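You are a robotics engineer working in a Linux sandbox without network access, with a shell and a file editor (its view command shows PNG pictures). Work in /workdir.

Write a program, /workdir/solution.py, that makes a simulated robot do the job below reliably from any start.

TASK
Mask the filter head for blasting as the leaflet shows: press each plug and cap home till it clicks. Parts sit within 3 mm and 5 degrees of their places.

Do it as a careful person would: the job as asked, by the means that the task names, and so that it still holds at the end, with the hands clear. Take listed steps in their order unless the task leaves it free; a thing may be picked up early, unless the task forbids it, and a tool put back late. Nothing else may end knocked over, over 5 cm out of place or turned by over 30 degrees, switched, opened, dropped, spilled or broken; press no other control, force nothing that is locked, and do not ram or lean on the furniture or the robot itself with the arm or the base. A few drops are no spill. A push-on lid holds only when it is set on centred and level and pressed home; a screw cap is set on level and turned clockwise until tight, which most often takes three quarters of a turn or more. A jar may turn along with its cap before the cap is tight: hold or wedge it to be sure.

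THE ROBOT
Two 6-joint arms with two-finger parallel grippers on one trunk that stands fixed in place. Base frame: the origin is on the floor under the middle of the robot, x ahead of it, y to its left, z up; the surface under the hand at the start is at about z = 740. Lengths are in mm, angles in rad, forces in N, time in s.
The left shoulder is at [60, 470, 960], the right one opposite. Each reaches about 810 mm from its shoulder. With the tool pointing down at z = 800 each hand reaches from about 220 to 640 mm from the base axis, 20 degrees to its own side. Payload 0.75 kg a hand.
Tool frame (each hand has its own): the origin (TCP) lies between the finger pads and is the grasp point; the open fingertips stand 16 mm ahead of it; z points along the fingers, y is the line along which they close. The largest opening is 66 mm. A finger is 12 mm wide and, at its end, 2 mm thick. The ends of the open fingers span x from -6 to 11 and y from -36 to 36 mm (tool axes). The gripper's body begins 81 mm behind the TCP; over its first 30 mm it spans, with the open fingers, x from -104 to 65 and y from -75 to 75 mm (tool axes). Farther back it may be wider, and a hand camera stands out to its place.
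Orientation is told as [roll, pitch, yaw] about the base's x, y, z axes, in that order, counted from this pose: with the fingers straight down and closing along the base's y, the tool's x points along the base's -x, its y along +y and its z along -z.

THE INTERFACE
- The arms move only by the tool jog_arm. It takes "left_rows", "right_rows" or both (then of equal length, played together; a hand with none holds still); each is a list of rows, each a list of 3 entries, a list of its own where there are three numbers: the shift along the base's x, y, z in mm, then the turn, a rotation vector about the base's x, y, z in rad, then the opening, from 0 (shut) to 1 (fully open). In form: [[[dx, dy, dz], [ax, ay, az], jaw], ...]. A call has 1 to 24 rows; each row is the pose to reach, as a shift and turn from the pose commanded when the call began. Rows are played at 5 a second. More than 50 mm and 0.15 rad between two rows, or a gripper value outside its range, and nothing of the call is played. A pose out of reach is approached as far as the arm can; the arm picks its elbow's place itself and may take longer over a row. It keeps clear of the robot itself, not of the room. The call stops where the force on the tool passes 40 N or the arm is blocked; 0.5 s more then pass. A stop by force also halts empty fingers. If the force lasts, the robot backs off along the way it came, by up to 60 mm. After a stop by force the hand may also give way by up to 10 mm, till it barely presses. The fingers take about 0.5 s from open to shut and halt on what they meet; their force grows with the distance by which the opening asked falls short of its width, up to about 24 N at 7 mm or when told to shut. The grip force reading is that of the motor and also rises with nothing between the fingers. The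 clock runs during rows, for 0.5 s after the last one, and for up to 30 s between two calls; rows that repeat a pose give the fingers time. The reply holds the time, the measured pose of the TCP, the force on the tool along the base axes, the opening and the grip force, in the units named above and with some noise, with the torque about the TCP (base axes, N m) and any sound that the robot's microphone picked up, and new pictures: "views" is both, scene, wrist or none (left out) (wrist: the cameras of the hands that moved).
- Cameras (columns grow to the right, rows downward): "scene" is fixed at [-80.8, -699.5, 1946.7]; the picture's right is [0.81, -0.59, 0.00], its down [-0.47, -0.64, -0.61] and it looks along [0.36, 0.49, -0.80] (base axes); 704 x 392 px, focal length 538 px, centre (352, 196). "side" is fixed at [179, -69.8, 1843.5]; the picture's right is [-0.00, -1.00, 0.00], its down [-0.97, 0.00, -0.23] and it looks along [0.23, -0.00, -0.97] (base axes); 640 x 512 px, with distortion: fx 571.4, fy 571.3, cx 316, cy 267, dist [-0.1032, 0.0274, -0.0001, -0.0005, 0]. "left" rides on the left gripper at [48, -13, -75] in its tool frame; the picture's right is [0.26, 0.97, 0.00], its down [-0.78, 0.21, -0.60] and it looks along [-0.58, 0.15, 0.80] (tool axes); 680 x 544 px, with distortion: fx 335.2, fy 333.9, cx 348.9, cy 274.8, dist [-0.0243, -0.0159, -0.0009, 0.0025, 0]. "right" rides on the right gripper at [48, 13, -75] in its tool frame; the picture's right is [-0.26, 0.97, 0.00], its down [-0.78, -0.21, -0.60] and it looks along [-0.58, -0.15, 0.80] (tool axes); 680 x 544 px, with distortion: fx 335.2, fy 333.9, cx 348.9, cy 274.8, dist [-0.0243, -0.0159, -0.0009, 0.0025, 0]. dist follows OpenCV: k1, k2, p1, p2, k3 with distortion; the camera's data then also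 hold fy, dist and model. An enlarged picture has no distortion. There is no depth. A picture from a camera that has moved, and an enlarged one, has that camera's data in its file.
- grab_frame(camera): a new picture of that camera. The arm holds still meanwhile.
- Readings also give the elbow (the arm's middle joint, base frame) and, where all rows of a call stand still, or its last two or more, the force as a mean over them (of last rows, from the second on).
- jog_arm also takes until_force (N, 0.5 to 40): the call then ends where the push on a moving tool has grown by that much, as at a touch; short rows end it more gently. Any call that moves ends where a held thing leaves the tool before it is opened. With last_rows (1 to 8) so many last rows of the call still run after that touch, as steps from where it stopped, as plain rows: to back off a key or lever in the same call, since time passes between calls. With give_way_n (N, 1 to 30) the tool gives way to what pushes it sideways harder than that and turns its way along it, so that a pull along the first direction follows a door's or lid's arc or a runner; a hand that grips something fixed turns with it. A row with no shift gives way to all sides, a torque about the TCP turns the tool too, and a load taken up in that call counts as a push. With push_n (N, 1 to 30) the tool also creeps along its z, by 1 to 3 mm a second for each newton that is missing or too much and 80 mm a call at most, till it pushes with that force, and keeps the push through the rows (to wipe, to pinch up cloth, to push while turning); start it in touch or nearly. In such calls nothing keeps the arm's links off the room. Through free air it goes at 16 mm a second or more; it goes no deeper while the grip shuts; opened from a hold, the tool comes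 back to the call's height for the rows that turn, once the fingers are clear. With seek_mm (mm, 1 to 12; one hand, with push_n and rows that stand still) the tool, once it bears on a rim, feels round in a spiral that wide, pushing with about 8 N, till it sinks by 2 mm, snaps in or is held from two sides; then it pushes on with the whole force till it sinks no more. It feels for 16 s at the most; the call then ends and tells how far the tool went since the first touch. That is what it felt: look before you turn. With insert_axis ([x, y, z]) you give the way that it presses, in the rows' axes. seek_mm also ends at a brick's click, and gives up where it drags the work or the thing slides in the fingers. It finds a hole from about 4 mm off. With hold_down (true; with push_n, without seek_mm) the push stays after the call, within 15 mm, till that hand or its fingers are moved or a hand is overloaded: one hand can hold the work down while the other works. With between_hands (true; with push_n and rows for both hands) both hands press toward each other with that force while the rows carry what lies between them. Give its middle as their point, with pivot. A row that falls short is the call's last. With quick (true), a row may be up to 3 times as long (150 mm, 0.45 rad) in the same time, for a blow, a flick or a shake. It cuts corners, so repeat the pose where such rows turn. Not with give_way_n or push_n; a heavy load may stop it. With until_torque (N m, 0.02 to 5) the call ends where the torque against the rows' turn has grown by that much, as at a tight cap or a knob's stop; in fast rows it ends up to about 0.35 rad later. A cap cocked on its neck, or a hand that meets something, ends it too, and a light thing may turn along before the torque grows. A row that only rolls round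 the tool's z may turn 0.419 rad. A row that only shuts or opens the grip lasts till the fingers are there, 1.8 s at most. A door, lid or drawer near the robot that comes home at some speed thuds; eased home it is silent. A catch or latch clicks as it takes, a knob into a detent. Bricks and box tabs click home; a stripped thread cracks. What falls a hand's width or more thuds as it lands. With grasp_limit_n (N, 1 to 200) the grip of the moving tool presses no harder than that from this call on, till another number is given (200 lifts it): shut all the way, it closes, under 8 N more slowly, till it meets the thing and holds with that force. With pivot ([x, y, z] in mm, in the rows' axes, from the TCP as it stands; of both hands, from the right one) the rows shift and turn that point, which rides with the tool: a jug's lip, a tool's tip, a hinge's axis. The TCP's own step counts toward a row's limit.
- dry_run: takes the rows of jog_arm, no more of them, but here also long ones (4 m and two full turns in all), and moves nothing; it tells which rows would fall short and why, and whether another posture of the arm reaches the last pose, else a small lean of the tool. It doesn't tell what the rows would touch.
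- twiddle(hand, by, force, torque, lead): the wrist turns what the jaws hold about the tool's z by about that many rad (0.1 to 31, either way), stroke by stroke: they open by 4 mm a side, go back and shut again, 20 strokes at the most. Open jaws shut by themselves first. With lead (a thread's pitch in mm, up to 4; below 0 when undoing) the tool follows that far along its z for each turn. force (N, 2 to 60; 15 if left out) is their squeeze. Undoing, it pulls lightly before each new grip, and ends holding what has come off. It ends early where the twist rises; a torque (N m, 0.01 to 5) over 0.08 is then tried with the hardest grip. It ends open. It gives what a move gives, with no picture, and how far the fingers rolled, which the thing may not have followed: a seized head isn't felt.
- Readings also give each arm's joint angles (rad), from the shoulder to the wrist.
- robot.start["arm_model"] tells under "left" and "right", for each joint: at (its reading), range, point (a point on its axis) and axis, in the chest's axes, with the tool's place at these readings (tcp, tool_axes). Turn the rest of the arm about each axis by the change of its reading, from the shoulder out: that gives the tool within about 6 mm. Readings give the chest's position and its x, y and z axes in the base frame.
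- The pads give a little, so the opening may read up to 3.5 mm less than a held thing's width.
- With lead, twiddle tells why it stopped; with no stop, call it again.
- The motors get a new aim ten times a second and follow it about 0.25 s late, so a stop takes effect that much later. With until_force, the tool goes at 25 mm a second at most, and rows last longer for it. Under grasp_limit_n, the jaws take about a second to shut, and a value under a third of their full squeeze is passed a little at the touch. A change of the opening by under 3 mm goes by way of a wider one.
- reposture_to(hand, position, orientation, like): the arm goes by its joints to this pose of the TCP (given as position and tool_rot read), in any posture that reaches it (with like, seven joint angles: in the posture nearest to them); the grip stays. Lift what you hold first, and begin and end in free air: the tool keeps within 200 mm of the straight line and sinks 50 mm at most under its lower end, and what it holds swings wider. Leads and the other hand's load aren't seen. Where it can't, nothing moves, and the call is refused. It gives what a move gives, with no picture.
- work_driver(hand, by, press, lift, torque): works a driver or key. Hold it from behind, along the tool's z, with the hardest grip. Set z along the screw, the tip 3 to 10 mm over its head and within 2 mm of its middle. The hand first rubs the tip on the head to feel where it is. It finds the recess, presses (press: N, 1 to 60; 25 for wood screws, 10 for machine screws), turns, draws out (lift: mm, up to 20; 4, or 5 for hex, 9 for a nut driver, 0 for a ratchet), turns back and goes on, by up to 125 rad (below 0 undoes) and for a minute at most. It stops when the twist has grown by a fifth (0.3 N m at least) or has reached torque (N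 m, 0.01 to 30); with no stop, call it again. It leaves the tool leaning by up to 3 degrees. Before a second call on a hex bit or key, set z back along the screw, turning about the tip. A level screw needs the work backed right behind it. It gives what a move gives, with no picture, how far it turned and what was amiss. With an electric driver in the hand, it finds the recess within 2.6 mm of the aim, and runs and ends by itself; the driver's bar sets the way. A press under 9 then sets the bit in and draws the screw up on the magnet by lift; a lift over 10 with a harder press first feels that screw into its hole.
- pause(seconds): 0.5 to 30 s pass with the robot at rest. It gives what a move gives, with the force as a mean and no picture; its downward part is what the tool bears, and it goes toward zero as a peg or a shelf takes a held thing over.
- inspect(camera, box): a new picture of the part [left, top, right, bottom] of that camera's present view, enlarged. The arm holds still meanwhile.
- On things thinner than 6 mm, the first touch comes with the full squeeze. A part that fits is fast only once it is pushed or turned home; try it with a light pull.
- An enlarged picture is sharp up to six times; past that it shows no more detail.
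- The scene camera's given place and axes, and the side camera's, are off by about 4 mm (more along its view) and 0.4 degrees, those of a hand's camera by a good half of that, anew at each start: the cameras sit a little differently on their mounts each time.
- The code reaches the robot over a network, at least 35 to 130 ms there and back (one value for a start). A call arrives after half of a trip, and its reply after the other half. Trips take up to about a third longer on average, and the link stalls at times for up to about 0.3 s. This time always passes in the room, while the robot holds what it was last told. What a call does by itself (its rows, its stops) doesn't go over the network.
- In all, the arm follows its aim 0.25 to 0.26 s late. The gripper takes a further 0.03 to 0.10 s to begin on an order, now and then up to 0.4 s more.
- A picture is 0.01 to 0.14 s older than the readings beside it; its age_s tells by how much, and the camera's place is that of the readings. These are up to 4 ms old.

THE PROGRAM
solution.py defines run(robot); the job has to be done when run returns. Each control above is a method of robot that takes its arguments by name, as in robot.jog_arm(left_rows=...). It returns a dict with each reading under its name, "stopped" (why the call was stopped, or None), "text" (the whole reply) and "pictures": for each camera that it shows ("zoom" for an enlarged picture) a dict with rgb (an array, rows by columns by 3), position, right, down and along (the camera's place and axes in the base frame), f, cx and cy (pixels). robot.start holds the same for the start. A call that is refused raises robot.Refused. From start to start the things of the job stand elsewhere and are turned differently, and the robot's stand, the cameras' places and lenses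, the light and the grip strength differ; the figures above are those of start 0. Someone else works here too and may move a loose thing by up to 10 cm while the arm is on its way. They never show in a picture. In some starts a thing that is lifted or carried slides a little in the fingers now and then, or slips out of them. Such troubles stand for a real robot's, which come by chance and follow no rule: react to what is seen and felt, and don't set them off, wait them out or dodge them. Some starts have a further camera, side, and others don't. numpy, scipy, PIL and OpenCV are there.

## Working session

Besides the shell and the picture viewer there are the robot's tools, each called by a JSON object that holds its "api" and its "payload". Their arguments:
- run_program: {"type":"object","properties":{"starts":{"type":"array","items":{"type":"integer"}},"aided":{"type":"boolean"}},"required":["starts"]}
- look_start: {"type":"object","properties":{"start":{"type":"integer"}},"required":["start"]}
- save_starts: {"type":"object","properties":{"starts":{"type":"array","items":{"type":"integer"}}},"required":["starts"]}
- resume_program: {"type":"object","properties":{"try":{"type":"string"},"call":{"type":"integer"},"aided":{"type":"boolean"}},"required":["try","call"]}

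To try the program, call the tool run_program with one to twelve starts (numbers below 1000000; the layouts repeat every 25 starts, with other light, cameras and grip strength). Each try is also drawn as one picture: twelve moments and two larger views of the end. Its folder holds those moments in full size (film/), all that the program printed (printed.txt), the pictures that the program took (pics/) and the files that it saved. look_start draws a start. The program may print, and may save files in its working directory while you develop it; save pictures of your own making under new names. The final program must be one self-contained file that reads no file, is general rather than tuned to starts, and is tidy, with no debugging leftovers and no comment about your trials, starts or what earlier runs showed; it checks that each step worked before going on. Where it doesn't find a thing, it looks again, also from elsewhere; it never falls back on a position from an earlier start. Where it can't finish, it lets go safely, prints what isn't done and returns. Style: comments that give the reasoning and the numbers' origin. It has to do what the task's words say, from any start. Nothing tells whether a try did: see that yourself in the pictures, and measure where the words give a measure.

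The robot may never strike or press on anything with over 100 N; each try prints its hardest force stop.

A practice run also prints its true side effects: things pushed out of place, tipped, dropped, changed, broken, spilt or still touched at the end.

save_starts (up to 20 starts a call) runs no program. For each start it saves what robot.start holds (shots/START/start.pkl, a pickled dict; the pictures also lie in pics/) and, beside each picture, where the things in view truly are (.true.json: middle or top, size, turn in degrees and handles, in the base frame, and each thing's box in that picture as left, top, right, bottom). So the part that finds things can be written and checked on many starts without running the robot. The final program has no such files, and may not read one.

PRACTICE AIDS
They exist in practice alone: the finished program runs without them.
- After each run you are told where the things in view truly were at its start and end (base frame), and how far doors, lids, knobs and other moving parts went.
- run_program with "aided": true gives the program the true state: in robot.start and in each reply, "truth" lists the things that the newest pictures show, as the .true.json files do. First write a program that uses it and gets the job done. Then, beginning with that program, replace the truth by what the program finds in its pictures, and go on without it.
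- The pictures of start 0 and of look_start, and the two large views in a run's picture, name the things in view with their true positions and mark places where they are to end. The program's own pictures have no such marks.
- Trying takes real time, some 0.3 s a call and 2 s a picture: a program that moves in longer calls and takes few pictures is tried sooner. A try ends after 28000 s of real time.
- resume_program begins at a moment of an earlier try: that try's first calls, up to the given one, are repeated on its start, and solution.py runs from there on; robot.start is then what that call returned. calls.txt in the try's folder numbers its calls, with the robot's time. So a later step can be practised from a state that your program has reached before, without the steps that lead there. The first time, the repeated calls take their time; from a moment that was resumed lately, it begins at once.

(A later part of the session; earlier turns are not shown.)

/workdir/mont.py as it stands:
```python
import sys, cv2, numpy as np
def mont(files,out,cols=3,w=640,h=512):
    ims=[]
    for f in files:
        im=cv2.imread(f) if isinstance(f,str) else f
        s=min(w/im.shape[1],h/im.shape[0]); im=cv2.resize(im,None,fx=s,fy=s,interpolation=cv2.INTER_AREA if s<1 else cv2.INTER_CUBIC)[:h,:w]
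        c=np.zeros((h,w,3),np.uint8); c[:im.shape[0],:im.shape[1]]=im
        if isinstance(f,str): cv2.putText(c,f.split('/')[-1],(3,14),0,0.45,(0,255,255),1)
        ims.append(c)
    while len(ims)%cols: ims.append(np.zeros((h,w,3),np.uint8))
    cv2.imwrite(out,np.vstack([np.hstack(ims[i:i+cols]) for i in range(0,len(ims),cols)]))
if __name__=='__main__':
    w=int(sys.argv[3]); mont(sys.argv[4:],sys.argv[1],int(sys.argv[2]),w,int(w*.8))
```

```bash
cd /workdir && cat src/p3_arm.py
```

```text
# ---------------------------------------------------------------- the arms
# Link lengths are those of robot.start["arm_model"]. Joints are listed as waist,
# shoulder, elbow, forearm roll, wrist pitch, wrist roll, with the right arm's signs.

UPPER_ARM, CRANK, FOREARM, HAND = 305.85, 0.196, 300.0, 200.0
# Coming from this far back, every joint is dragged the same way each time.
RUN_UP = np.array([15, 10, -20, 25, 25, 30]) * 1e-3
STIFFNESS = np.array([70, 235, 225, 80, 88, 15]) * 1e3  # N mm / rad, measured on the bench
FULL_OPENING = 66.0


class Trouble(Exception):
    """A step has not worked."""


def leaning(heading, lean):
    """Axes of a tool that points down and ahead along `heading`, its camera underneath."""
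    return about(2, heading) @ about(1, -lean) @ DOWN


class Arm:
    """One arm, its gripper and its camera. Poses given to it are true poses."""

    def __init__(self, robot, side):
        self.robot, self.side, self.reply = robot, side, robot.start
        self.mirror = -1 if side == "left" else 1
        model = robot.start["arm_model"][side]
        self.shoulder = np.add(robot.start["chest position"], model["point"][1])
        self.opening = FULL_OPENING
        # How far each joint truly stands from its reading, and how unsure that is.
        self.offsets, self.doubt = np.zeros(6), np.diag(np.array([1, 1, 1.3, 2.5, 2.5, 2.5]) * DEG) ** 2
        self.aim, self.aim_known = self.read, False  # the commanded pose
        self.clicked = False
        self.last_goal = self.run_up = self.lead = self.trail = np.zeros(6)  # see alight
        self.mount = inv(self.read) @ Picture(robot.start["pictures"][side]).pose

    # -- kinematics

    def joints(self, pose):
        """Joint angles, elbow up, for one pose or many; a straight elbow if out of reach."""
        wrist = pose[..., :3, 3] - HAND * pose[..., :3, 2] - self.shoulder
        waist = np.arctan2(wrist[..., 1], wrist[..., 0])
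        cos = ((wrist ** 2).sum(-1) - UPPER_ARM ** 2 - FOREARM ** 2) / (2 * UPPER_ARM * FOREARM)
        bend = np.arccos(np.clip(cos, -1, 1))
        pitch = (np.arctan2(norm(wrist[..., :2], axis=-1), wrist[..., 2])
                 - np.arctan2(FOREARM * np.sin(bend), UPPER_ARM + FOREARM * np.cos(bend)))
        m = np.swapaxes(about(2, waist) @ about(1, pitch + bend), -1, -2) @ pose[..., :3, :3]
        return np.stack([waist, pitch - CRANK, bend + CRANK, np.arctan2(m[..., 1, 2], m[..., 0, 2]),
                         np.arccos(np.clip(m[..., 2, 2], -1, 1)),
                         np.arctan2(m[..., 2, 1], -m[..., 2, 0])], -1)

    def tool(self, q):
        upper = about(2, q[0]) @ about(1, q[1] + CRANK)
        fore = about(2, q[0]) @ about(1, q[1] + q[2])
        axes = fore @ about(2, q[3]) @ about(1, q[4]) @ about(2, q[5])
        return frame(self.shoulder + (UPPER_ARM * upper + FOREARM * fore + HAND * axes)[:, 2], axes)

    def levers(self, q, point=(0, 0, 0)):
        """How far a point of the tool moves per radian of each joint."""
        here = place(self.tool(q), point)
        return np.column_stack([place(self.tool(q + d), point) - here for d in 1e-4 * np.eye(6)]) / 1e-4

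    def lag(self, q, moving):
        """How far weight and friction leave each joint from its aim (measured in free air).

        `moving` is 1 or -1 for each joint, by the way that it turns.
        """
        reach = norm((self.tool(q)[:3, 3] - self.shoulder)[:2])
        return 1e-3 * (np.array([0, 0.043 * reach, 7.5, 0, 1, 0])
                       - moving * np.array([4.6, 0.03 * reach, 5.5, 3, 3, 3]))

    def strain(self, poses):
        """A cost for poses near a joint's limit, a straight elbow or a straight wrist."""
        _, shoulder, elbow, roll, pitch, spin = np.moveaxis(self.joints(poses), -1, 0)
        return (ramp(shoulder, 1.0, 1.16) + ramp(elbow, 0.85, 0.62) + ramp(abs(roll), 0.2, 2.25)
                + ramp(pitch, 0.42, 0.26) + ramp(pitch, 1.6, 2.0) + ramp(abs(spin), 1.5, 2.6))

    # -- readings

    @property
    def read(self):
        axes = Rotation.from_euler("xyz", self.reply[self.side + "_tool_rot"]).as_matrix()
        return frame(self.reply[self.side + "_position"], axes @ DOWN)

    @property
    def angles(self):
        return self.joints(self.read) + self.offsets

    @property
    def pose(self):
        return self.tool(self.angles)

    @property
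    def width(self):
        return self.reply[self.side + "_gripper_width"]

    def level_by(self, seen, noise):
        """Correct the joints' offsets by a thing that stands on the bench (a Kalman step).

        `noise` (mm, rad) is how well its height and tilt are seen. Gives its corrected pose.
        """
        in_tool, q = inv(self.pose) @ seen, self.angles

        def error(angles):
            pose = self.tool(angles) @ in_tool
            return np.array([pose[2, 3] - BENCH, pose[0, 2], pose[1, 2]])

        slopes = np.column_stack([(error(q + d) - error(q)) / 1e-4 for d in 1e-4 * np.eye(6)])
        self.doubt += np.eye(6) * (0.1 * DEG) ** 2  # they change a little with the posture
        gain = self.doubt @ slopes.T @ inv(slopes @ self.doubt @ slopes.T
                                           + np.diag([noise[0], noise[1], noise[1]]) ** 2)
        self.offsets = self.offsets - gain @ error(q)
        self.doubt -= gain @ slopes @ self.doubt
        return self.pose @ in_tool

    # -- moving

    def play(self, aims, **options):
        """Send the motors through these joint angles, five a second."""
        way, last = [self.aim], self.joints(self.aim)
        for q in aims:
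            step = self.tool(q)  # a row may be 50 mm and 0.15 rad long
            count = int(max(norm((step - way[-1])[:3, 3]) / 45, norm(turn_of(step @ inv(way[-1]))) / 0.13))
            way += [self.tool(part) for part in np.linspace(last, q, count + 2)[1:]]
            last = q
        for first in range(1, len(way), 24):
            poses = way[first:first + 24]
            rows = [[(p - self.aim)[:3, 3].tolist(), turn_of(p @ inv(self.aim)).tolist(),
                     self.opening / FULL_OPENING] for p in poses]
            self.reply = self.robot.jog_arm(**{self.side + "_rows": rows}, **options)
            self.aim = poses[-1]
            self.clicked |= any(word in str(self.reply.get("heard")) for word in ("snap", "click"))
            if self.reply["stopped"]:
                self.aim, self.aim_known = self.read, False
                raise Trouble(self.reply["stopped"])

    def unfold(self, pose):
        """Go to a pose by the joints; that also tells exactly what is commanded."""
        q = self.joints(pose) * [self.mirror, 1, 1, self.mirror, 1, self.mirror]
        self.reply = self.robot.reposture_to(
            hand=self.side, position=pose[:3, 3].tolist(), like=np.insert(q, 2, 0).tolist(),
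            orientation=Rotation.from_matrix(pose[:3, :3] @ DOWN).as_euler("xyz").tolist())
        self.aim_known = not self.reply["stopped"]
        self.aim = pose if self.aim_known else self.read

    def line(self, start, end, bow=0.0):
        """Poses on a line, bowed toward the robot by `bow`; the wrist's joints turn evenly."""
        first, last = self.joints(start), self.joints(end)
        count = int(max((norm((end - start)[:3, 3]) + 2 * bow) / 22, abs(last - first).max() / 0.1)) + 1
        poses = []
        for t in np.arange(1, count + 1) / count:
            goal = (start + t * (end - start))[:3, 3] - [bow * np.sin(np.pi * t), 0, 0]
            q = first + t * (last - first)
            for _ in range(4):  # damped Newton steps on the three large joints
                levers = self.levers(q)[:, :3]
                q[:3] += np.linalg.solve(levers.T @ levers + 400 * np.eye(3),
                                         levers.T @ (goal - self.tool(q)[:3, 3]))
            poses.append(self.tool(q))
        return poses

    def follow(self, poses):
        q = self.joints(np.array([self.pose, *poses]))
        self.play([b - self.offsets - self.lag(b, np.tanh((b - a) / 0.005)) for a, b in zip(q, q[1:])])

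    def go(self, pose):
        self.follow(self.line(self.pose, pose))

    def alight(self, pose):
        """Come straight down onto a pose from 20 mm above; give how far it was missed.

        Friction leaves the joints off their aim, but by the same amount after the
        same run-up. So each descent aims off by what the ones before it missed.
        """
        way = [self.joints(shifted(pose, UP * height)) for height in (20, 20, 13, 7, 3, 0, 0)]
        run_up = abs(RUN_UP) * np.sign(way[0] - way[-1] + 0.3 * RUN_UP)
        again = abs(way[-1] - self.last_goal).max() < 0.08
        if not again:
            self.run_up, self.lead = run_up, -self.lag(way[-1], -np.sign(run_up))
        self.last_goal, self.trail = way[-1], self.lead - self.offsets
        self.play([q + self.trail + self.run_up * share
                   for q, share in zip(way, (1, 1, 0.3, 0, 0, 0, 0))])
        miss = (self.pose - pose)[:3, 3]
        if norm(miss) > 9:
            raise Trouble("something is in the hand's way")
        self.lead = self.lead + (0.6 if again else 0.9) * (way[-1] - self.angles)
        return miss

    def settle(self, pose, tolerance):
        for attempt in range(6):
            miss = self.alight(pose)
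            if max(norm(miss[:2]), abs(miss[2]) / 2) < tolerance * (1 + 0.15 * attempt):
                break

    def glide(self, poses, push=0.0, point=(0, 0, 0)):
        """After a descent, go on through the poses, bearing down with `push` N on a point.

        Each joint is aimed off by what that force bends it, so none of it acts sideways.
        """
        aims = [q + self.trail - push * self.levers(q, point)[2] / STIFFNESS
                for q in self.joints(np.array(poses))]
        self.play(aims + aims[-1:])

    def grip(self, opening, **options):
        self.opening = float(np.clip(opening, 0, FULL_OPENING))
        self.play([self.joints(self.aim)] * 2, **options)

    # -- looking

    def look(self, at=None):
        """A picture of the hand's camera; enlarged on the points `at`, if given."""
        if at is None:
            self.play([self.joints(self.aim)], views="wrist")
            pic = Picture(self.reply["pictures"][self.side])
        else:
            data = self.robot.start["pictures"][self.side]
            c = place(inv(self.pose @ self.mount), at)
            uv = c[:, :2] / c[:, 2:] * data["f"] + [data["cx"], data["cy"]]
            reply = self.robot.inspect(camera=self.side, box=box_round(uv, data))
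            pic = Picture(reply["pictures"]["zoom"])
        pic.pose = self.pose @ self.mount
        pic.hidden |= self.fingers_in(pic)
        return pic

    def fingers_in(self, pic):
        """The pixels that the fingers hide: their wedges and their bulky roots."""
        pieces = []
        for side in (1, -1):
            root = [[x, side * (self.width / 2 + y), z] for y in (4, 30)
                    for x, z in ((-25, -45), (32, -48), (36, -55), (36, -68), (-25, -68))]
            pieces += [np.vstack([finger(self.width, side, b) for b in (0, 62)]), root]
        mask = pic.cover([place(self.pose, piece) for piece in pieces])
        return grown(mask, round(0.012 * pic.lens[0, 0]))

    def find_mount(self, data):
        """Find where the camera truly sits, from the open fingers in its picture."""
        pic = Picture(data)
        pic.pose = self.mount
        image = np.minimum(pic.grey, 0.33)  # only the black fingers' own edges remain
        fit = max((align(pic, image, finger_edges(FULL_OPENING), frame(start), (14, 10, 6, 4, 2, 2),
                         (3, 0.002), 0.01, guess=np.eye(4)) for start in [0 * UP, *3 * ring(6)]),
                  key=lambda fit: fit.hits)
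        if fit.share > 0.55:
            self.mount = inv(fit.pose) @ self.mount
        return fit.share > 0.55


def box_round(uv, data):
    """The box round these pixels, kept inside the camera's picture."""
    size = np.array(np.shape(data["rgb"])[1::-1])
    low = np.clip(uv.min(0), 0, size - 40)
    return [int(v) for v in (*low, *np.clip(uv.max(0), low + 40, size))]
```

```bash
cd /workdir && cat src/p4_survey.py src/p5_plan.py
```

```text
# ---------------------------------------------------------------- seeing the bench from afar

def bench_grid(xs, ys, step):
    return np.stack(np.meshgrid(np.arange(*xs, step), np.arange(*ys, step), BENCH), -1).reshape(-1, 3)


def sweep(pic, outline, outward, grid, yaws):
    """The three likeliest poses of a pale face with this outline, each with its score."""
    seen = grid[pic.shows(pic.pixels(grid))]
    if len(seen) < 20:
        return []
    # Whatever is darker than the bench, like the arms, is levelled out.
    level = np.percentile(sample(pic.grey, pic.pixels(seen)[None]), 30)
    image, scores = np.log(np.maximum(pic.grey, np.float32(1.1 * level + 0.01))), []
    for yaw in yaws:
        inner, outer = (sample(image, pic.pixels(grid[:, None] + points @ about(2, yaw).T))
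                        for points in (outline - 8 * outward, outline + 8 * outward))
        scores.append(np.clip((inner - outer) / 0.3, -1, 1).mean(1))
    scores, found = np.array(scores), []
    for _ in range(3):
        i, j = np.unravel_index(scores.argmax(), scores.shape)
        found.append((scores[i, j], frame(grid[j], about(2, yaws[i]))))
        scores[:, norm(grid - grid[j], axis=1) < 70] = -1
    return found


def sweep_slab(pic, size):
    outline, outward = rounded_rectangle(size[0], size[1], 1, step=14)
    return sweep(pic, outline + UP * size[3], outward, bench_grid((260, 700), (-420, 560), 12),
                 np.arange(0, 180, 6) * DEG)


def sweep_leaflet(pic):
    """Its frame lies in the middle of the printed face's lower edge, x away from the robot."""
    half, slope, across = LEAFLET[0], np.array([LEAFLET[1], 0, LEAFLET[2]]), np.array([0, 1.0, 0])
    edge = [(across * y, -unit(slope)) for y in np.linspace(10 - half, half - 10, 30)]
    edge += [(across * side * half + slope * t, across * side)
             for side in (1, -1) for t in np.linspace(0.04, 0.7, 12)]
    return sweep(pic, *np.swapaxes(edge, 0, 1), bench_grid((560, 820), (-400, 400), 8),
                 np.arange(-24, 25, 2) * DEG)


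def leaflet_corners(margin):
    return np.array([[x, side * (LEAFLET[0] + margin), z] for side in (1, -1) for x, z in
                     ((0, 0), (2 * LEAFLET[1], 0), (LEAFLET[1], LEAFLET[2] + margin))])


def slab_corners(size, margin):
    return np.array([[x * (size[0] + margin), y * (size[1] + margin), z]
                     for x in (1, -1) for y in (1, -1) for z in (0, size[3])])


def outside_slab(pose, size, points):
    """How far the points lie outside a slab's outline, seen from above."""
    over = abs(place(inv(pose), points)[..., :2]) - size[:2] + size[2]
    return norm(np.maximum(over, 0), axis=-1) + np.minimum(over.max(-1), 0) - size[2]


def spots(pic, kind):
    """The middles, in pixels, of patches that have the colour and size of this kind of part."""
    mask = (pic.patches(kind) & ~pic.hidden).astype(np.uint8)
    count, labels, stats, middles = cv2.connectedComponentsWithStats(mask)
    side_view, top_view = kind.width_at(np.arange(kind.height)).sum(), np.pi * kind.radius ** 2
    for i in range(1, count):
        middle, ray = pic.on_level(middles[i], BENCH + kind.height / 2), pic.ray(middles[i])
        pixel = pic.depth(middle) / pic.lens[0, 0] * np.sqrt(ray @ pic.pose[:3, 2])  # in mm
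        area = stats[i, cv2.CC_STAT_AREA] * pixel ** 2 / np.hypot(side_view * norm(ray[:2]), top_view * ray[2])
        # It may be half hidden, or two may touch; the rest of the room lies beyond the bench.
        if not (0.25 < area < 4 and 190 < middle[0] < 810 and abs(middle[1]) < 680):
            continue
        patch = labels == i
        length = 2 * pixel * cv2.minEnclosingCircle(np.argwhere(patch).astype(np.float32))[1]
        if (length < (0.75 + 0.45 * area) * np.hypot(kind.height, 2 * kind.radius)
                and pic.chroma[patch].max() > 0.17 and abs(np.median(pic.hue[patch]) - kind.hues[1]) < 9):
            yield middles[i]


class Bench:
    """What is known of the things on the bench."""

    def __init__(self):
        self.head = self.block = self.leaflet = None
        self.parts = []  # the loose ones
        self.done = []  # (kind, seat) of those that are home
        self.decoys = []  # (kind, place) of patches that proved to be no part

    def open_seats(self, kind):
        return [seat for seat in kind.seats if (kind, seat) not in self.done]

    def home(self, kind, seat):
        return self.head @ frame([*seat, kind.home_z])

    @property
    def slabs(self):
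        return [(pose, size) for pose, size in ((self.head, PLATE), (self.block, BLOCK))
                if pose is not None]

    # -- learning from pictures

    def without_leaflet(self, pic):
        """It shows every part in colour, and the head too."""
        if self.leaflet is None:
            return pic
        corners = place(self.leaflet, leaflet_corners(12))
        between_corners = np.linspace(corners[:, None], corners[None], 12).reshape(-1, 3)
        in_front = between_corners[pic.depth(between_corners) > 20]
        return pic.without(pic.cover([in_front])) if len(in_front) else pic

    def find_leaflet(self, pics):
        score, pose = max((found for pic in pics for found in sweep_leaflet(pic)),
                          key=lambda found: found[0], default=(0, None))
        if score > 0.45:
            self.leaflet = pose

    def find_head(self, pics):
        """Look for the head, either way round; give whether it is clearly seen."""
        views = []
        for pic in map(self.without_leaflet, pics):
            fits = [Fit(np.eye(4))]
            for (_, pose), flip in product(sweep_slab(pic, PLATE), (0, np.pi)):
                reach = 12 * pic.lens[0, 0] / max(pic.depth(pose[:3, 3]), 150)
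                fits.append(follow_head(pic, pose @ frame(axes=about(2, flip)),
                                        np.maximum(reach * np.array([1, 1, 0.8, 0.6, 0.4, 0.2, 0]), 2)))
            views.append(max(fits, key=lambda fit: fit.hits * fit.share))
        # The wrong way round, at most three quarters as many edges fit.
        best = max(views, key=lambda fit: fit.hits * fit.share)
        if best.share < 0.5 or best.hits < 250:
            return False
        x, y, _ = place(best.pose, UP * PLATE[3])
        self.head = frame([x, y, BENCH], between(best.pose[:3, 2], UP) @ best.pose[:3, :3])
        return True

    def find_block(self, pics):
        found = [(score, pose) for pic in pics for score, pose in sweep_slab(pic, BLOCK)
                 if score > 0.55 and outside_slab(self.head, PLATE, pose[:3, 3]) > 40]
        if found:
            self.block = max(found, key=lambda f: f[0])[1]

    def grounds(self, pic, uv, kind):
        """Where a part seen at this pixel may rest: on the bench, the head or the block."""
        def under(level):
            return pic.on_level(uv, BENCH + level + kind.height / 2) - UP * kind.height / 2

        grounds = [under(size[3]) for pose, size in self.slabs
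                   if outside_slab(pose, size, under(size[3])) < 8]
        if not grounds or outside_slab(self.head, PLATE, under(0)) > -12:
            grounds.insert(0, under(0))
        return grounds

    def note_parts(self, pic, within=np.inf):
        """Add the parts that a picture shows; a view from close by also corrects their places."""
        seated = [place(self.home(kind, seat), np.vstack(kind.pieces)) for kind, seat in self.done]
        doubt = 0.008 * pic.lens[0, 0] + 4 * pic.lens[0, 0] / norm(self.head[:3, 3] - pic.eye)
        pic = self.without_leaflet(pic).without(grown(pic.cover(seated), round(doubt)))
        for kind in KINDS:
            known = [part for part in self.parts if part.kind is kind]
            for uv in spots(pic, kind):
                ground, ray = self.grounds(pic, uv, kind)[0], pic.ray(uv)
                if norm(ground - pic.eye) > within or any(
                        k is kind and norm(np.cross(p - pic.eye, ray)) < 25 for k, p in self.decoys):
                    continue
                off = [norm(np.cross(part.middle - pic.eye, ray)) for part in known]
                if off and min(off) < 24:  # the cameras disagree by up to 20 mm
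                    part = known.pop(np.argmin(off))
                    if np.isfinite(within) and not part.examined:
                        part.pose = frame(ground)
                else:
                    self.parts.append(Part(kind, frame(ground)))

    # -- room for the gripper

    def from_leaflet(self, points):
        if self.leaflet is None:
            return np.full(points.shape[:-1], np.inf)
        x, y, z = np.moveaxis(place(inv(self.leaflet), points), -1, 0)
        before = (LEAFLET[1] * z - LEAFLET[2] * x) / np.hypot(*LEAFLET[1:])
        return np.maximum.reduce([before, abs(y) - LEAFLET[0], z - LEAFLET[2]])

    def free_places(self, kind, moved=None):
        """Some well separated places to set a part down, those between the arms first."""
        grid = bench_grid((250, 620), (-420, 421), 15)
        room = [outside_slab(pose, size, grid) for pose, size in self.slabs] + [self.from_leaflet(grid)]
        room += [norm((grid - part.middle)[:, :2], axis=1) - part.kind.radius
                 for part in self.parts if part is not moved]
        farther_arm = np.hypot(grid[:, 0] - 60, abs(grid[:, 1]) + 470)
        costs = ramp(np.min(room, 0) - kind.radius, 70, 35) + (np.maximum(farther_arm - 540, 0) / 130) ** 2
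        places = []
        while len(places) < 7 and np.isfinite(costs.min()):
            places.append(grid[costs.argmin()])
            costs[norm(grid - places[-1], axis=1) < 90] = np.inf
        return places

    def crowding(self, poses, opening, at):
        """A cost for tool poses that come near anything but the part or seat at `at`."""
        hull = gripper_points(opening)
        points = place(poses, hull)
        height = points[..., 2] - BENCH
        # The fingertips are guided to a millimetre; the body's place is known less well.
        need = np.interp(-hull[:, 2], [-16, 80], [2, 8])

        def near(point):
            return 3 < norm((point - at)[:2]) < 230

        def from_post(middle, radius, top):
            return gap(norm(points[..., :2] - middle[:2], axis=-1) - radius, height - top)

        fixed = [height + 2, self.from_leaflet(points) - 4]
        fixed += [gap(outside_slab(pose, size, points), height - size[3]) for pose, size in self.slabs]
        fixed += [from_post(middle, kind.radius,
                            kind.home_z + kind.height if (kind, seat) in self.done else kind.entry_z)
                  for kind in KINDS for seat in kind.seats if near(middle := self.home(kind, seat)[:3, 3])]
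        loose = np.full(height.shape, np.inf)
        for part in self.parts:
            for piece in part.kind.pieces if near(part.middle) else ():
                piece = place(part.pose, piece)
                radius = norm((piece - piece.mean(0))[:, :2], axis=1).max()
                loose = np.minimum(loose, from_post(piece.mean(0), radius, piece[:, 2].max() - BENCH))
        # Stores stand along the bench's back, up to 125 mm high and often out of view.
        overhang = points[..., 0].max(-1, where=height < 135, initial=0) - max(650, at[0] + 15)
        return (ramp(np.min(fixed, 0), 3 * need, need).max(-1) + np.clip(overhang, 0, 60) / 20
                # A loose part gives way if need be.
                + np.minimum(ramp(loose, 3 * need, need).max(-1), 6 - np.minimum(loose.min(-1), 0)))


def gap(beside, above):
    return np.hypot(np.maximum(beside, 0), np.maximum(above, 0)) + np.minimum(np.maximum(beside, above), 0)


# ---------------------------------------------------------------- choosing grasps
# A part keeps its slant in the fingers from pick to place, but it is round, so the
# hand may stand anywhere about its axis at either end.

PAD = np.array([3.5, 0.0, 12.0])  # the fingers toe in, so they grip here, near their tips
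SPINS = np.array([frame(axes=about(2, a)) for a in np.arange(0, 360, 10) * DEG])
SET_DOWN = 5.0  # the cost of setting a part down on the way and taking it anew


def grips(kind):
    """The poses that a part can have in the hand, and their costs."""
    # At up to 80 degrees the fingers clear a plug's flange; from 130 they take its shank.
    slants = np.array([s for s in (*range(-170, -80, 10), *range(-80, 80, 5), *range(80, 181, 10))
                       if not (kind.port and 80 < abs(s) < 130)])
    axes = about(1, slants * DEG) @ DOWN
    poses = [frame(PAD - a[:, 2] * kind.grip_z[int(abs(s) > 90)], a) for a, s in zip(axes, slants)]
    # At about 20 degrees the camera sees best both the part and what lies under it.
    return np.array(poses), np.log1p(((slants - 20) / 25) ** 2)


@dataclass(eq=False)
class Station:
    """A pose of a part: where it is, where it may be set down, or its seat."""
    pose: np.ndarray
    seat: tuple = None
    costs: np.ndarray = None  # of holding it there, by arm and grip
    tools: np.ndarray = None  # the best tool pose for each of these
    left: float = 0.0  # the cost of the rest of the way


@dataclass
class Move:
    cost: float
    arm: Arm
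    grasp: np.ndarray  # the tool's pose
    goal: Station


def best_tools(bench, arm, kind, pose, held):
    """For each pose in the hand, the cost and the tool pose with which to hold a part at `pose`."""
    tools = pose @ SPINS @ inv(held)[:, None]
    costs = np.maximum(arm.strain(tools), arm.strain(shifted(tools, UP * 60)))
    possible = np.isfinite(costs) & (tools[..., 2, 2] < 0)
    if possible.any():
        costs[possible] += bench.crowding(tools[possible], kind.opening, place(pose, UP * kind.height / 2))
    costs[~possible] = np.inf
    best = np.arange(len(held)), costs.argmin(1)
    return costs[best], tools[best]


class Planner:
    """Finds the cheapest way to bring parts of one kind to their seats."""

    def __init__(self, bench, arms, kind):
        self.bench, self.arms, self.kind = bench, arms, kind
        self.held, self.grip_costs = grips(kind)
        self.seats = [self.station(bench.home(kind, seat), seat) for seat in bench.open_seats(kind)]

    def station(self, pose, seat=None):
        costs, tools = zip(*(best_tools(self.bench, arm, self.kind, pose, self.held) for arm in self.arms))
        return Station(pose, seat, np.array(costs), np.array(tools))

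    def move(self, start, goals, favoured=None):
        bias = np.array([[0.0 if arm is favoured else 0.5] for arm in self.arms])
        costs = np.array([start.costs + self.grip_costs + bias + goal.costs + goal.left for goal in goals])
        goal, arm, grip = np.unravel_index(costs.argmin(), costs.shape)
        return Move(costs.min(), self.arms[arm], start.tools[arm, grip], goals[goal])

    def pairing(self, parts, favoured):
        """The part and seat to do next; all are paired, so that no part is left a bad seat."""
        starts = [self.station(part.pose) for part in parts]
        costs = np.array([[min(self.move(start, [seat], favoured).cost, 3 * SET_DOWN) + 4 * part.failures
                           for seat in self.seats] for part, start in zip(parts, starts)])
        i, j = min(zip(*linear_sum_assignment(costs)), key=lambda pair: costs[pair])
        return parts[i], self.seats[j].seat

    def route(self, part, seat, favoured):
        """The first move toward a seat. On the way, the part may be set down for the other
        arm to take, or to be turned round and stood up."""
        start, goals = self.station(part.pose), [s for s in self.seats if s.seat == seat]
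        direct = self.move(start, goals, favoured)
        if direct.cost < SET_DOWN + 1.5 + start.costs.min() + goals[0].costs.min():
            return direct
        places = self.bench.free_places(self.kind, part)
        poses = [frame(p) for p in places]
        if part.tilt > 45 * DEG:
            lying = min(self.kind.rests[1:-1], key=lambda rest: abs(rest[2, 2]))
            poses += [frame(p, about(2, yaw)) @ lying for p in places[:3] for yaw in np.arange(0, 360, 30) * DEG]
        stops = [self.station(pose) for pose in poses]
        for onward in (goals, goals + stops):
            for stop in stops:
                stop.left = SET_DOWN + self.move(stop, onward).cost
        return self.move(start, goals + stops, favoured)
```

```bash
cd /workdir && cat src/p6_job.py dev_log.py lib.py
```

```text
# ---------------------------------------------------------------- the job

CLEAR = BENCH + 70  # a seated plug, the highest thing to pass over, stands 57 mm high
GOOD_PART, GOOD_HEAD = 0.55, 0.45  # shares of the edges; a wrong fit gets about half of these


def view_round(pose, kind, margin):
    """Points that frame a part, for an enlarged picture."""
    heights = (-margin, kind.height + margin)
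    return place(pose, np.vstack([ring(8) * (kind.radius + margin) + UP * z for z in heights]))


class Job:
    def __init__(self, robot):
        self.robot, self.bench = robot, Bench()
        self.arms = [Arm(robot, side) for side in ("left", "right")]
        self.arm = None  # the one at work; the other is parked
        self.load = self.held = None  # the part in its fingers, and its pose in the tool's frame

    def run(self):
        for arm in self.arms:
            arm.find_mount(self.robot.start["pictures"][arm.side])
            arm.unfold(self.parked(arm))
        for kind in KINDS:
            for _ in range(6 + 4 * len(kind.seats)):
                if not self.bench.open_seats(kind):
                    break
                try:
                    self.advance(kind)
                except (Trouble, self.robot.Refused) as trouble:
                    print(f"{kind.name}: {trouble}")
                    self.recover()
        self.park()
        for kind in KINDS:
            if self.bench.open_seats(kind):
                print(f"Not done: {len(self.bench.open_seats(kind))} x {kind.name}")

    def advance(self, kind):
        """Bring one part to its seat, or one stop nearer to it."""
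        parts = self.find(kind)
        planner = Planner(self.bench, self.arms, kind)
        part, seat = planner.pairing(parts, self.arm)
        part.failures += 1  # unless it gets through
        move = planner.route(part, seat, self.arm)
        if np.isinf(move.cost):
            raise Trouble("no way to bring it to its seat")
        self.work_with(move.arm)
        self.examine(part, move.grasp)
        move = Planner(self.bench, self.arms, kind).route(part, seat, self.arm)
        if np.isinf(move.cost):
            raise Trouble("no way to take it as it lies")
        if move.arm is self.arm:
            self.pick(part, move.grasp)
            if move.goal.seat is None:
                self.set_down([move.goal.pose])
            else:
                self.fit(seat)
        part.failures -= 1

    def recover(self):
        """After a trouble: get clear, put down what is held, and look at everything anew."""
        if self.arm:
            self.rise()
            if self.load and self.arm.width > 4:
                self.set_down([frame(p) for p in self.bench.free_places(self.load.kind)])
            self.load = None
        self.park()
        self.survey()

    # -- getting about

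    @staticmethod
    def parked(arm):
        return frame([300, arm.shoulder[1], 1000], leaning(0, 10 * DEG))

    def hull(self):
        """Points on the working gripper and its load, in the tool's frame."""
        points = [gripper_points(self.arm.width)]
        if self.load:
            points.append(place(self.held, np.vstack(self.load.kind.pieces)[::6]))
        return np.vstack(points)

    def raised(self, pose):
        return shifted(pose, UP * max(0, CLEAR - place(pose, self.hull())[:, 2].min()))

    def rise(self):
        self.arm.go(self.raised(self.arm.pose))
        if not self.arm.aim_known:
            self.arm.unfold(shifted(self.arm.read, UP * 25))

    def travel(self, pose):
        """Go up, over everything and round the leaflet, and down to a pose."""
        arm, start, end = self.arm, self.raised(self.arm.pose), self.raised(pose)

        def room(poses):
            return self.bench.from_leaflet(place(np.array(poses), self.hull())).min()

        for bow in (0, 40, 80, 140):
            across = [self.raised(p) for p in arm.line(start, end, bow)]
            if room(across) > min(25, room([start, end]) - 2):
                break
        arm.follow(arm.line(arm.pose, start) + [start] + across + arm.line(end, pose))

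    def park(self):
        if self.arm:
            self.travel(self.parked(self.arm))
        self.arm = None

    def work_with(self, arm):
        if arm is not self.arm:
            self.park()
        self.arm = arm

    # -- looking for things

    def fixed_pictures(self):
        """From the fixed cameras, the steepest first."""
        pics = [Picture(self.robot.grab_frame(camera=name)["pictures"][name])
                for name in ("scene", "side") if name in self.robot.start["pictures"]]
        return sorted(pics, key=lambda pic: pic.pose[2, 2])

    def survey(self):
        bench, pics = self.bench, self.fixed_pictures()
        if bench.leaflet is None:
            bench.find_leaflet(pics)
        if not bench.find_head(pics) and bench.head is None:
            return
        bench.find_block(pics)
        bench.parts = [part for part in bench.parts if part.examined]
        for pic in pics:
            bench.note_parts(pic)

    def find(self, kind):
        """The loose parts of a kind; look for them if none is known."""
        for look in (None, self.survey):
            if look:
                self.park()
                look()
            parts = [part for part in self.bench.parts if part.kind is kind]
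            if parts:
                return parts
        raise Trouble("none is found")

    def examine(self, part, grasp):
        """Look at a part from a little way behind a grasp, to see just where and how it rests."""
        arm, bench, kind = self.arm, self.bench, part.kind
        arm.opening = kind.opening
        views = np.array([self.raised(shifted(grasp, -back * grasp[:3, 2])) for back in (60, 30, 0)])
        self.travel(views[np.argmin(np.maximum(arm.strain(views), 2))])
        pic = arm.look()
        others = [p.middle for p in bench.parts if p.kind is kind and p is not part]
        others += [place(bench.home(k, seat), UP * k.height / 2) for k, seat in bench.done if k is kind]

        def off(uv, point=part.middle):
            return norm(np.cross(point - pic.eye, pic.ray(uv)))

        for uv in sorted(spots(pic, kind), key=off)[:3]:
            if off(uv) > 60 or any(off(uv, other) < off(uv) - 5 for other in others):
                continue
            fit = search_part(pic, kind, bench.grounds(pic, uv, kind))
            if fit.share > GOOD_PART - 0.1:
                self.note(part, fit.pose, pic)
                bench.note_parts(pic, within=260)
                return
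        bench.parts.remove(part)
        if not part.examined:
            bench.decoys.append((kind, part.middle))
        raise Trouble("it isn't where it was seen")

    def note(self, part, pose, pic):
        """Keep a part's pose; one that stands on the open bench also tells the arm's errors."""
        part.pose, part.examined = pose, True
        if part.tilt < 9 * DEG and abs(pose[2, 3] - BENCH) < 12 and all(
                outside_slab(slab, size, part.middle) > 30 for slab, size in self.bench.slabs):
            part.pose = self.arm.level_by(pose, (1.5, 1.2 * DEG))
            pic.pose = self.arm.pose @ self.arm.mount

    # -- taking and putting down

    def pick(self, part, grasp):
        arm, kind = self.arm, part.kind
        held = inv(grasp) @ part.pose
        top = place(part.pose, np.vstack(kind.pieces))[:, 2].max()
        hover = UP * (top + 4 - place(grasp, gripper_points(kind.opening))[:, 2].min())
        self.travel(shifted(grasp, hover + UP * 20))
        arm.alight(shifted(grasp, hover))
        pic = arm.look(view_round(part.pose, kind, 10))
        fit = follow_part(pic, kind, [part.pose], (8, 0.1))
        if fit.share < GOOD_PART - 0.1:
            raise Trouble("it has moved")
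        self.note(part, fit.pose, pic)
        grasp = part.pose @ inv(held)
        arm.settle(shifted(grasp, hover), 1.1)
        arm.glide([shifted(grasp, hover * share) for share in (0.7, 0.4, 0.15, 0)])
        if norm((arm.pose - grasp)[:3, 3]) > 5:
            raise Trouble("the fingers don't get down to it")
        arm.grip(0)
        if arm.width < 4:
            arm.grip(kind.opening)
            raise Trouble("the fingers have missed it")
        self.bench.parts.remove(part)
        self.load, self.held = part, inv(arm.pose) @ part.pose
        self.held[1, 3] = 0  # the fingers centre it
        self.rise()
        self.see_load()

    def see_load(self):
        """Measure how the part sits in the fingers; it may have slid or swung in them."""
        arm, kind = self.arm, self.load.kind
        pic = arm.look(view_round(arm.pose @ self.held, kind, 12))
        fit = follow_part(pic, kind, [arm.pose @ self.held], (5, 0.2))
        if fit.share < 0.75:
            slips = [frame(PAD + slide[[0, 2, 1]], about(1, swing)) @ frame(-PAD)
                     for slide in (0 * UP, *6 * ring(6)) for swing in (0, -0.4, 0.4)]
            fit = follow_part(pic, kind, [arm.pose @ slip @ self.held for slip in slips], (5, 0.2))
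        if fit.share < GOOD_PART or arm.width < 4:
            raise Trouble("it isn't seen in the fingers")
        self.held = inv(arm.pose) @ fit.pose

    def holding_at(self, pose, axes):
        """The tool pose, nearest to these axes, that holds the load at a pose."""
        axes = between(axes @ self.held[:3, 2], pose[:3, 2]) @ axes
        return frame(pose[:3, 3] - axes @ self.held[:3, 3], axes)

    def choose(self, poses, preference=0.0):
        """Of these poses for the load, the index and tool pose of the easiest."""
        costs, tools = zip(*(best_tools(self.bench, self.arm, self.load.kind, pose, self.held[None])
                             for pose in poses))
        best = np.argmin(np.ravel(costs) + preference)
        if np.isinf(costs[best][0]):
            raise Trouble("as it sits in the fingers, its place is out of reach")
        return best, tools[best][0]

    def set_down(self, poses):
        arm, part = self.arm, self.load
        _, tool = self.choose(poses)
        self.travel(shifted(tool, UP * 28))
        arm.settle(shifted(tool, UP * 8), 1.5)
        for height in np.arange(4, -15, -2.0):  # down, until the bench stops the hand
            arm.glide([shifted(tool, UP * height)])
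            if arm.pose[2, 3] - tool[2, 3] - height > 2.5:
                break
        arm.glide([shifted(tool, UP * (arm.pose[2, 3] - tool[2, 3]))])
        part.pose = arm.pose @ self.held
        self.bench.parts.append(part)
        self.let_go()
        self.rise()

    def let_go(self):
        kind, self.load = self.load.kind, None
        self.arm.grip(kind.opening)

    # -- fitting

    def see_head(self, pic, around):
        """Find the head in the hand's picture; give whether it is about where it was."""
        fit = follow_head(pic, self.bench.head)
        if fit.share < 0.7:
            fit = max(fit, search_head(pic, self.bench.head, around), key=lambda f: f.hits)
        if fit.share < GOOD_HEAD or fit.hits < 80:
            return False
        self.bench.head = self.arm.level_by(fit.pose, (1, 0.3 * DEG))
        pic.pose = self.arm.pose @ self.arm.mount
        return True

    def approach(self, seat):
        """Carry the load over a seat, this one if it can be; give the seat and the tool's axes."""
        bench, kind = self.bench, self.load.kind
        for _ in range(3):
            seats = bench.open_seats(kind)
            best, tool = self.choose([bench.home(kind, s) for s in seats], [8.0 * (s != seat) for s in seats])
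            self.travel(self.raised(tool))
            if self.see_head(self.arm.look(), bench.home(kind, seats[best])[:3, 3]):
                return seats[best], self.choose([bench.home(kind, seats[best])])[1][:3, :3]
            # The head has been moved: get out of the fixed cameras' way.
            self.travel(self.raised(frame([400, self.arm.shoulder[1] * 0.8, 0], leaning(0, 0))))
            bench.find_head(self.fixed_pictures())
        raise Trouble("the head isn't where it was seen")

    def fit(self, seat):
        """Enter the load into a seat, press it home, and check."""
        arm, bench, part, kind = self.arm, self.bench, self.load, self.load.kind
        seat, axes = self.approach(seat)

        def at(z):
            return self.holding_at(bench.head @ frame([*seat, z]), axes)

        def foot():
            return (inv(bench.head) @ arm.pose @ self.held)[2, 3]

        arm.clicked = False
        for attempt in range(5):
            arm.go(at(kind.entry_z + 25))
            arm.alight(at(kind.entry_z + 6))
            pic = arm.look()
            if not self.see_head(pic, bench.home(kind, seat)[:3, 3]):
                seat, axes = self.approach(seat)
                continue
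            seen = follow_part(pic, kind, [arm.pose @ self.held], (2, 0.05), 2)
            if attempt or seen.share < GOOD_PART or norm((seen.pose - arm.pose @ self.held)[:3, 3]) > 1:
                self.see_load()
            arm.settle(at(kind.entry_z + 4), 0.7)
            arm.glide([at(kind.entry_z + z) for z in (2, 0, -2, -4, -6)])
            if foot() > kind.entry_z - 3:
                arm.glide([at(foot())], 4, PAD)
            if foot() < kind.entry_z - 3:
                break
        else:
            raise Trouble("it doesn't enter its seat")
        self.press(at, foot, kind.home_z, PAD, 14)
        self.let_go()
        self.check(part, seat, axes)

    def press(self, at, foot, home, point, most):
        """Push straight down, ever harder, until it clicks or the fingers slide."""
        arm = self.arm
        while foot() > home + 3 and not arm.clicked:
            before = foot()
            arm.glide([at(before - 2), at(max(before - 4, home))], 1, point)
            if before - foot() < 1.5:
                break
        for push in range(4, most + 1, 2):
            if arm.clicked or foot() < home - 3:
                break
            arm.glide([at(foot())], push, point)
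        arm.glide([at(foot())])

    def check(self, part, seat, axes):
        """See that a part is home. If it hasn't clicked, press on its top with the fingertips."""
        arm, bench, kind = self.arm, self.bench, part.kind
        tip = min(finger(0, 1, 0)[:2], key=lambda corner: (axes @ corner)[2])

        def at(z):
            return frame(place(bench.head, [*seat, z + kind.height]) - axes @ tip, axes)

        def foot():
            return place(inv(bench.head) @ arm.pose, tip)[2] - kind.height

        for presses in range(3):
            arm.go(at(kind.entry_z + 3))
            pic = arm.look()
            self.see_head(pic, bench.home(kind, seat)[:3, 3])
            home = bench.home(kind, seat)
            fit = follow_part(pic, kind, [home, shifted(home, UP * 6)], (3, 0.1))
            off, tilt = place(inv(home), fit.pose[:3, 3]), angle(fit.pose[:3, 2], home[:3, 2])
            there = fit.share > 0.4 and norm(off[:2]) < 5 and tilt < 15 * DEG
            level = there and norm(off) < 2.5 and tilt < 4 * DEG
            if (arm.clicked and there) or (presses and level):
                bench.done.append((kind, seat))
                return
            if not there:
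                break
            arm.grip(0)
            arm.settle(at(kind.home_z + off[2] + 5), 1.0)
            self.press(at, foot, kind.home_z, tip, 24)
        part.pose = fit.pose
        bench.parts.append(part)
        raise Trouble("it isn't home")


def run(robot):
    Job(robot).run()


import pickle,traceback,time
np.set_printoptions(precision=1,suppress=True,linewidth=250)
LOG=open('log.txt','w');N=[0]
def fmt(x):
    if isinstance(x,np.ndarray) and x.shape==(4,4): return '<%.1f %.1f %.1f t%.1f>'%(*x[:3,3],angle(x[:3,2],UP)/DEG)
    if isinstance(x,np.ndarray): return ' '.join(str(x).split()) if x.size<7 else '..'
    if isinstance(x,Fit): return 'Fit%s %d %.2f'%(fmt(x.pose),x.hits,x.share)
    if isinstance(x,Part): return x.kind.name[0]+fmt(x.pose)
    if isinstance(x,Kind): return x.name
    if isinstance(x,Arm): return x.side
    if isinstance(x,Move): return 'Move %.1f %s %s q%s -> %s %s'%(x.cost,x.arm.side,fmt(x.grasp),fmt(x.arm.joints(x.grasp)),x.goal.seat,fmt(x.goal.pose))
    if isinstance(x,(tuple,list)): return '('+' '.join(fmt(y) for y in x[:14])+')'
    if isinstance(x,(float,np.floating)): return '%.1f'%x
    return str(x) if isinstance(x,(str,int,bool,np.integer,np.bool_,type(None))) else '.'
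def log(*a): print(N[0],*map(fmt,a),file=LOG,flush=True)
def wrap(owner,name,before=False,args=True,extra=None):
    f=owner[name] if isinstance(owner,dict) else getattr(owner,name)
    def g(*a,**k):
        if before: log('>',name,*(a[1:] if args else ()))
        r=f(*a,**k)
        if not before or extra: log(' ',name,*(a[1:] if args and not before else ()),'=',r,*(extra(*a) if extra else ()))
        return r
    if isinstance(owner,dict): owner[name]=g
    else: setattr(owner,name,g)
for n in('advance','recover','set_down','fit','pick'): wrap(Job,n,True,n!='set_down')
wrap(Job,'survey',extra=lambda j,*a:('head',j.bench.head,'block',j.bench.block,'leaf',j.bench.leaflet,j.bench.parts))
wrap(Job,'see_load',extra=lambda j,*a:(j.held,j.arm.width))
wrap(Job,'press',args=False,extra=lambda j,at,foot,*a:(foot(),j.arm.clicked,PUSH[0]))
wrap(Planner,'route',args=False);wrap(globals(),'follow_part',args=False);wrap(Arm,'alight',args=False)
HF=[None];PUSH=[0]
_fh=follow_head
def follow_head(*a):
    f=_fh(*a)
    if HF[0] is None or f.hits>HF[0].hits: HF[0]=f
    return f
def _hf(*a):
    f,HF[0]=HF[0],None;return f,
wrap(Job,'see_head',args=False,extra=_hf);wrap(Bench,'find_head',args=False,extra=_hf)
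_gl=Arm.glide
def glide(self,poses,push=0.,*a):
    if push: PUSH[0]=push
    _gl(self,poses,push,*a)
Arm.glide=glide
class Spy:
    def __init__(s,r): s.r=r;s.start=r.start;s.Refused=r.Refused
    def __getattr__(s,n):
        def f(**k):
            N[0]+=1;r=getattr(s.r,n)(**k)
            if r.get('stopped'): log('STOP',r['stopped'])
            if r.get('heard') and r['heard']!='snap': log('HEARD',str(r['heard']))
            return r
        return f
_print=print
def print(*a,**k):
    if not k: log('PRINT',*a)
    _print(*a,**k)
PICS=[]
_look=Arm.look
def look(self,*a):
    p=_look(self,*a);PICS.append((N[0],self.side,p.pose.copy(),self.pose,self.width));return p
Arm.look=look
_run=run
def run(robot):
    t=time.time()
    try: _run(Spy(robot))
    except BaseException: log(traceback.format_exc());raise
    finally: pickle.dump(PICS,open('pics.pkl','wb'));log('real s',time.time()-t)
import pickle,glob,sys,json,time,os
exec(''.join(open(f).read() for f in sorted(glob.glob('/workdir/src/p*.py'))))
from mont import mont
np.set_printoptions(precision=1,suppress=True,linewidth=200)
def data_of(png):
    d=json.load(open(png[:-4]+'.json'));d['rgb']=cv2.imread(png)[...,::-1].copy();return d
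def bgr(data):
    pic=Picture(data);rgb=np.asarray(data['rgb'])
    if 'dist' in data: rgb=cv2.undistort(rgb,pic.lens,np.array(data['dist'],float))
    return rgb[...,::-1].copy()
def overlay(im,pic,image,edges,pose,faint=.008,near=1.):
    p,t,s=edges(place(inv(pose),pic.eye));p=place(pose,p);k=(pic.depth(p)>10)&pic.shows(pic.pixels(p));p,t,s=p[k],t[k],s[k]
    if len(p)==0: return im
    n=unit(np.cross(t@pose[:3,:3].T,p-pic.eye)@pic.pose[:3,:2]);o,c=find_edges(image,pic.pixels(p),n,s,max(3,2*near),faint)
    for uv,a,b in zip(pic.pixels(p),o,c): cv2.circle(im,tuple(np.round(uv).astype(int)),1,(255,0,0) if b<.5 else (0,255,0) if abs(a)<near else (0,0,255),-1)
    return im
def shot(s):
    st=pickle.load(open('/workdir/shots/%s/start.pkl'%s,'rb'));T={};V={}
    for f in glob.glob('/workdir/shots/%s/pics/*.true.json'%s):
        V[f.split('_')[-1].split('.')[0]]=th=json.load(open(f))['things']
        for t in th: T[(t['name'],tuple(t['centre']))]=t
    return st,list(T.values()),V
SHOTS=sorted(int(s) for s in os.listdir('/workdir/shots'))
```

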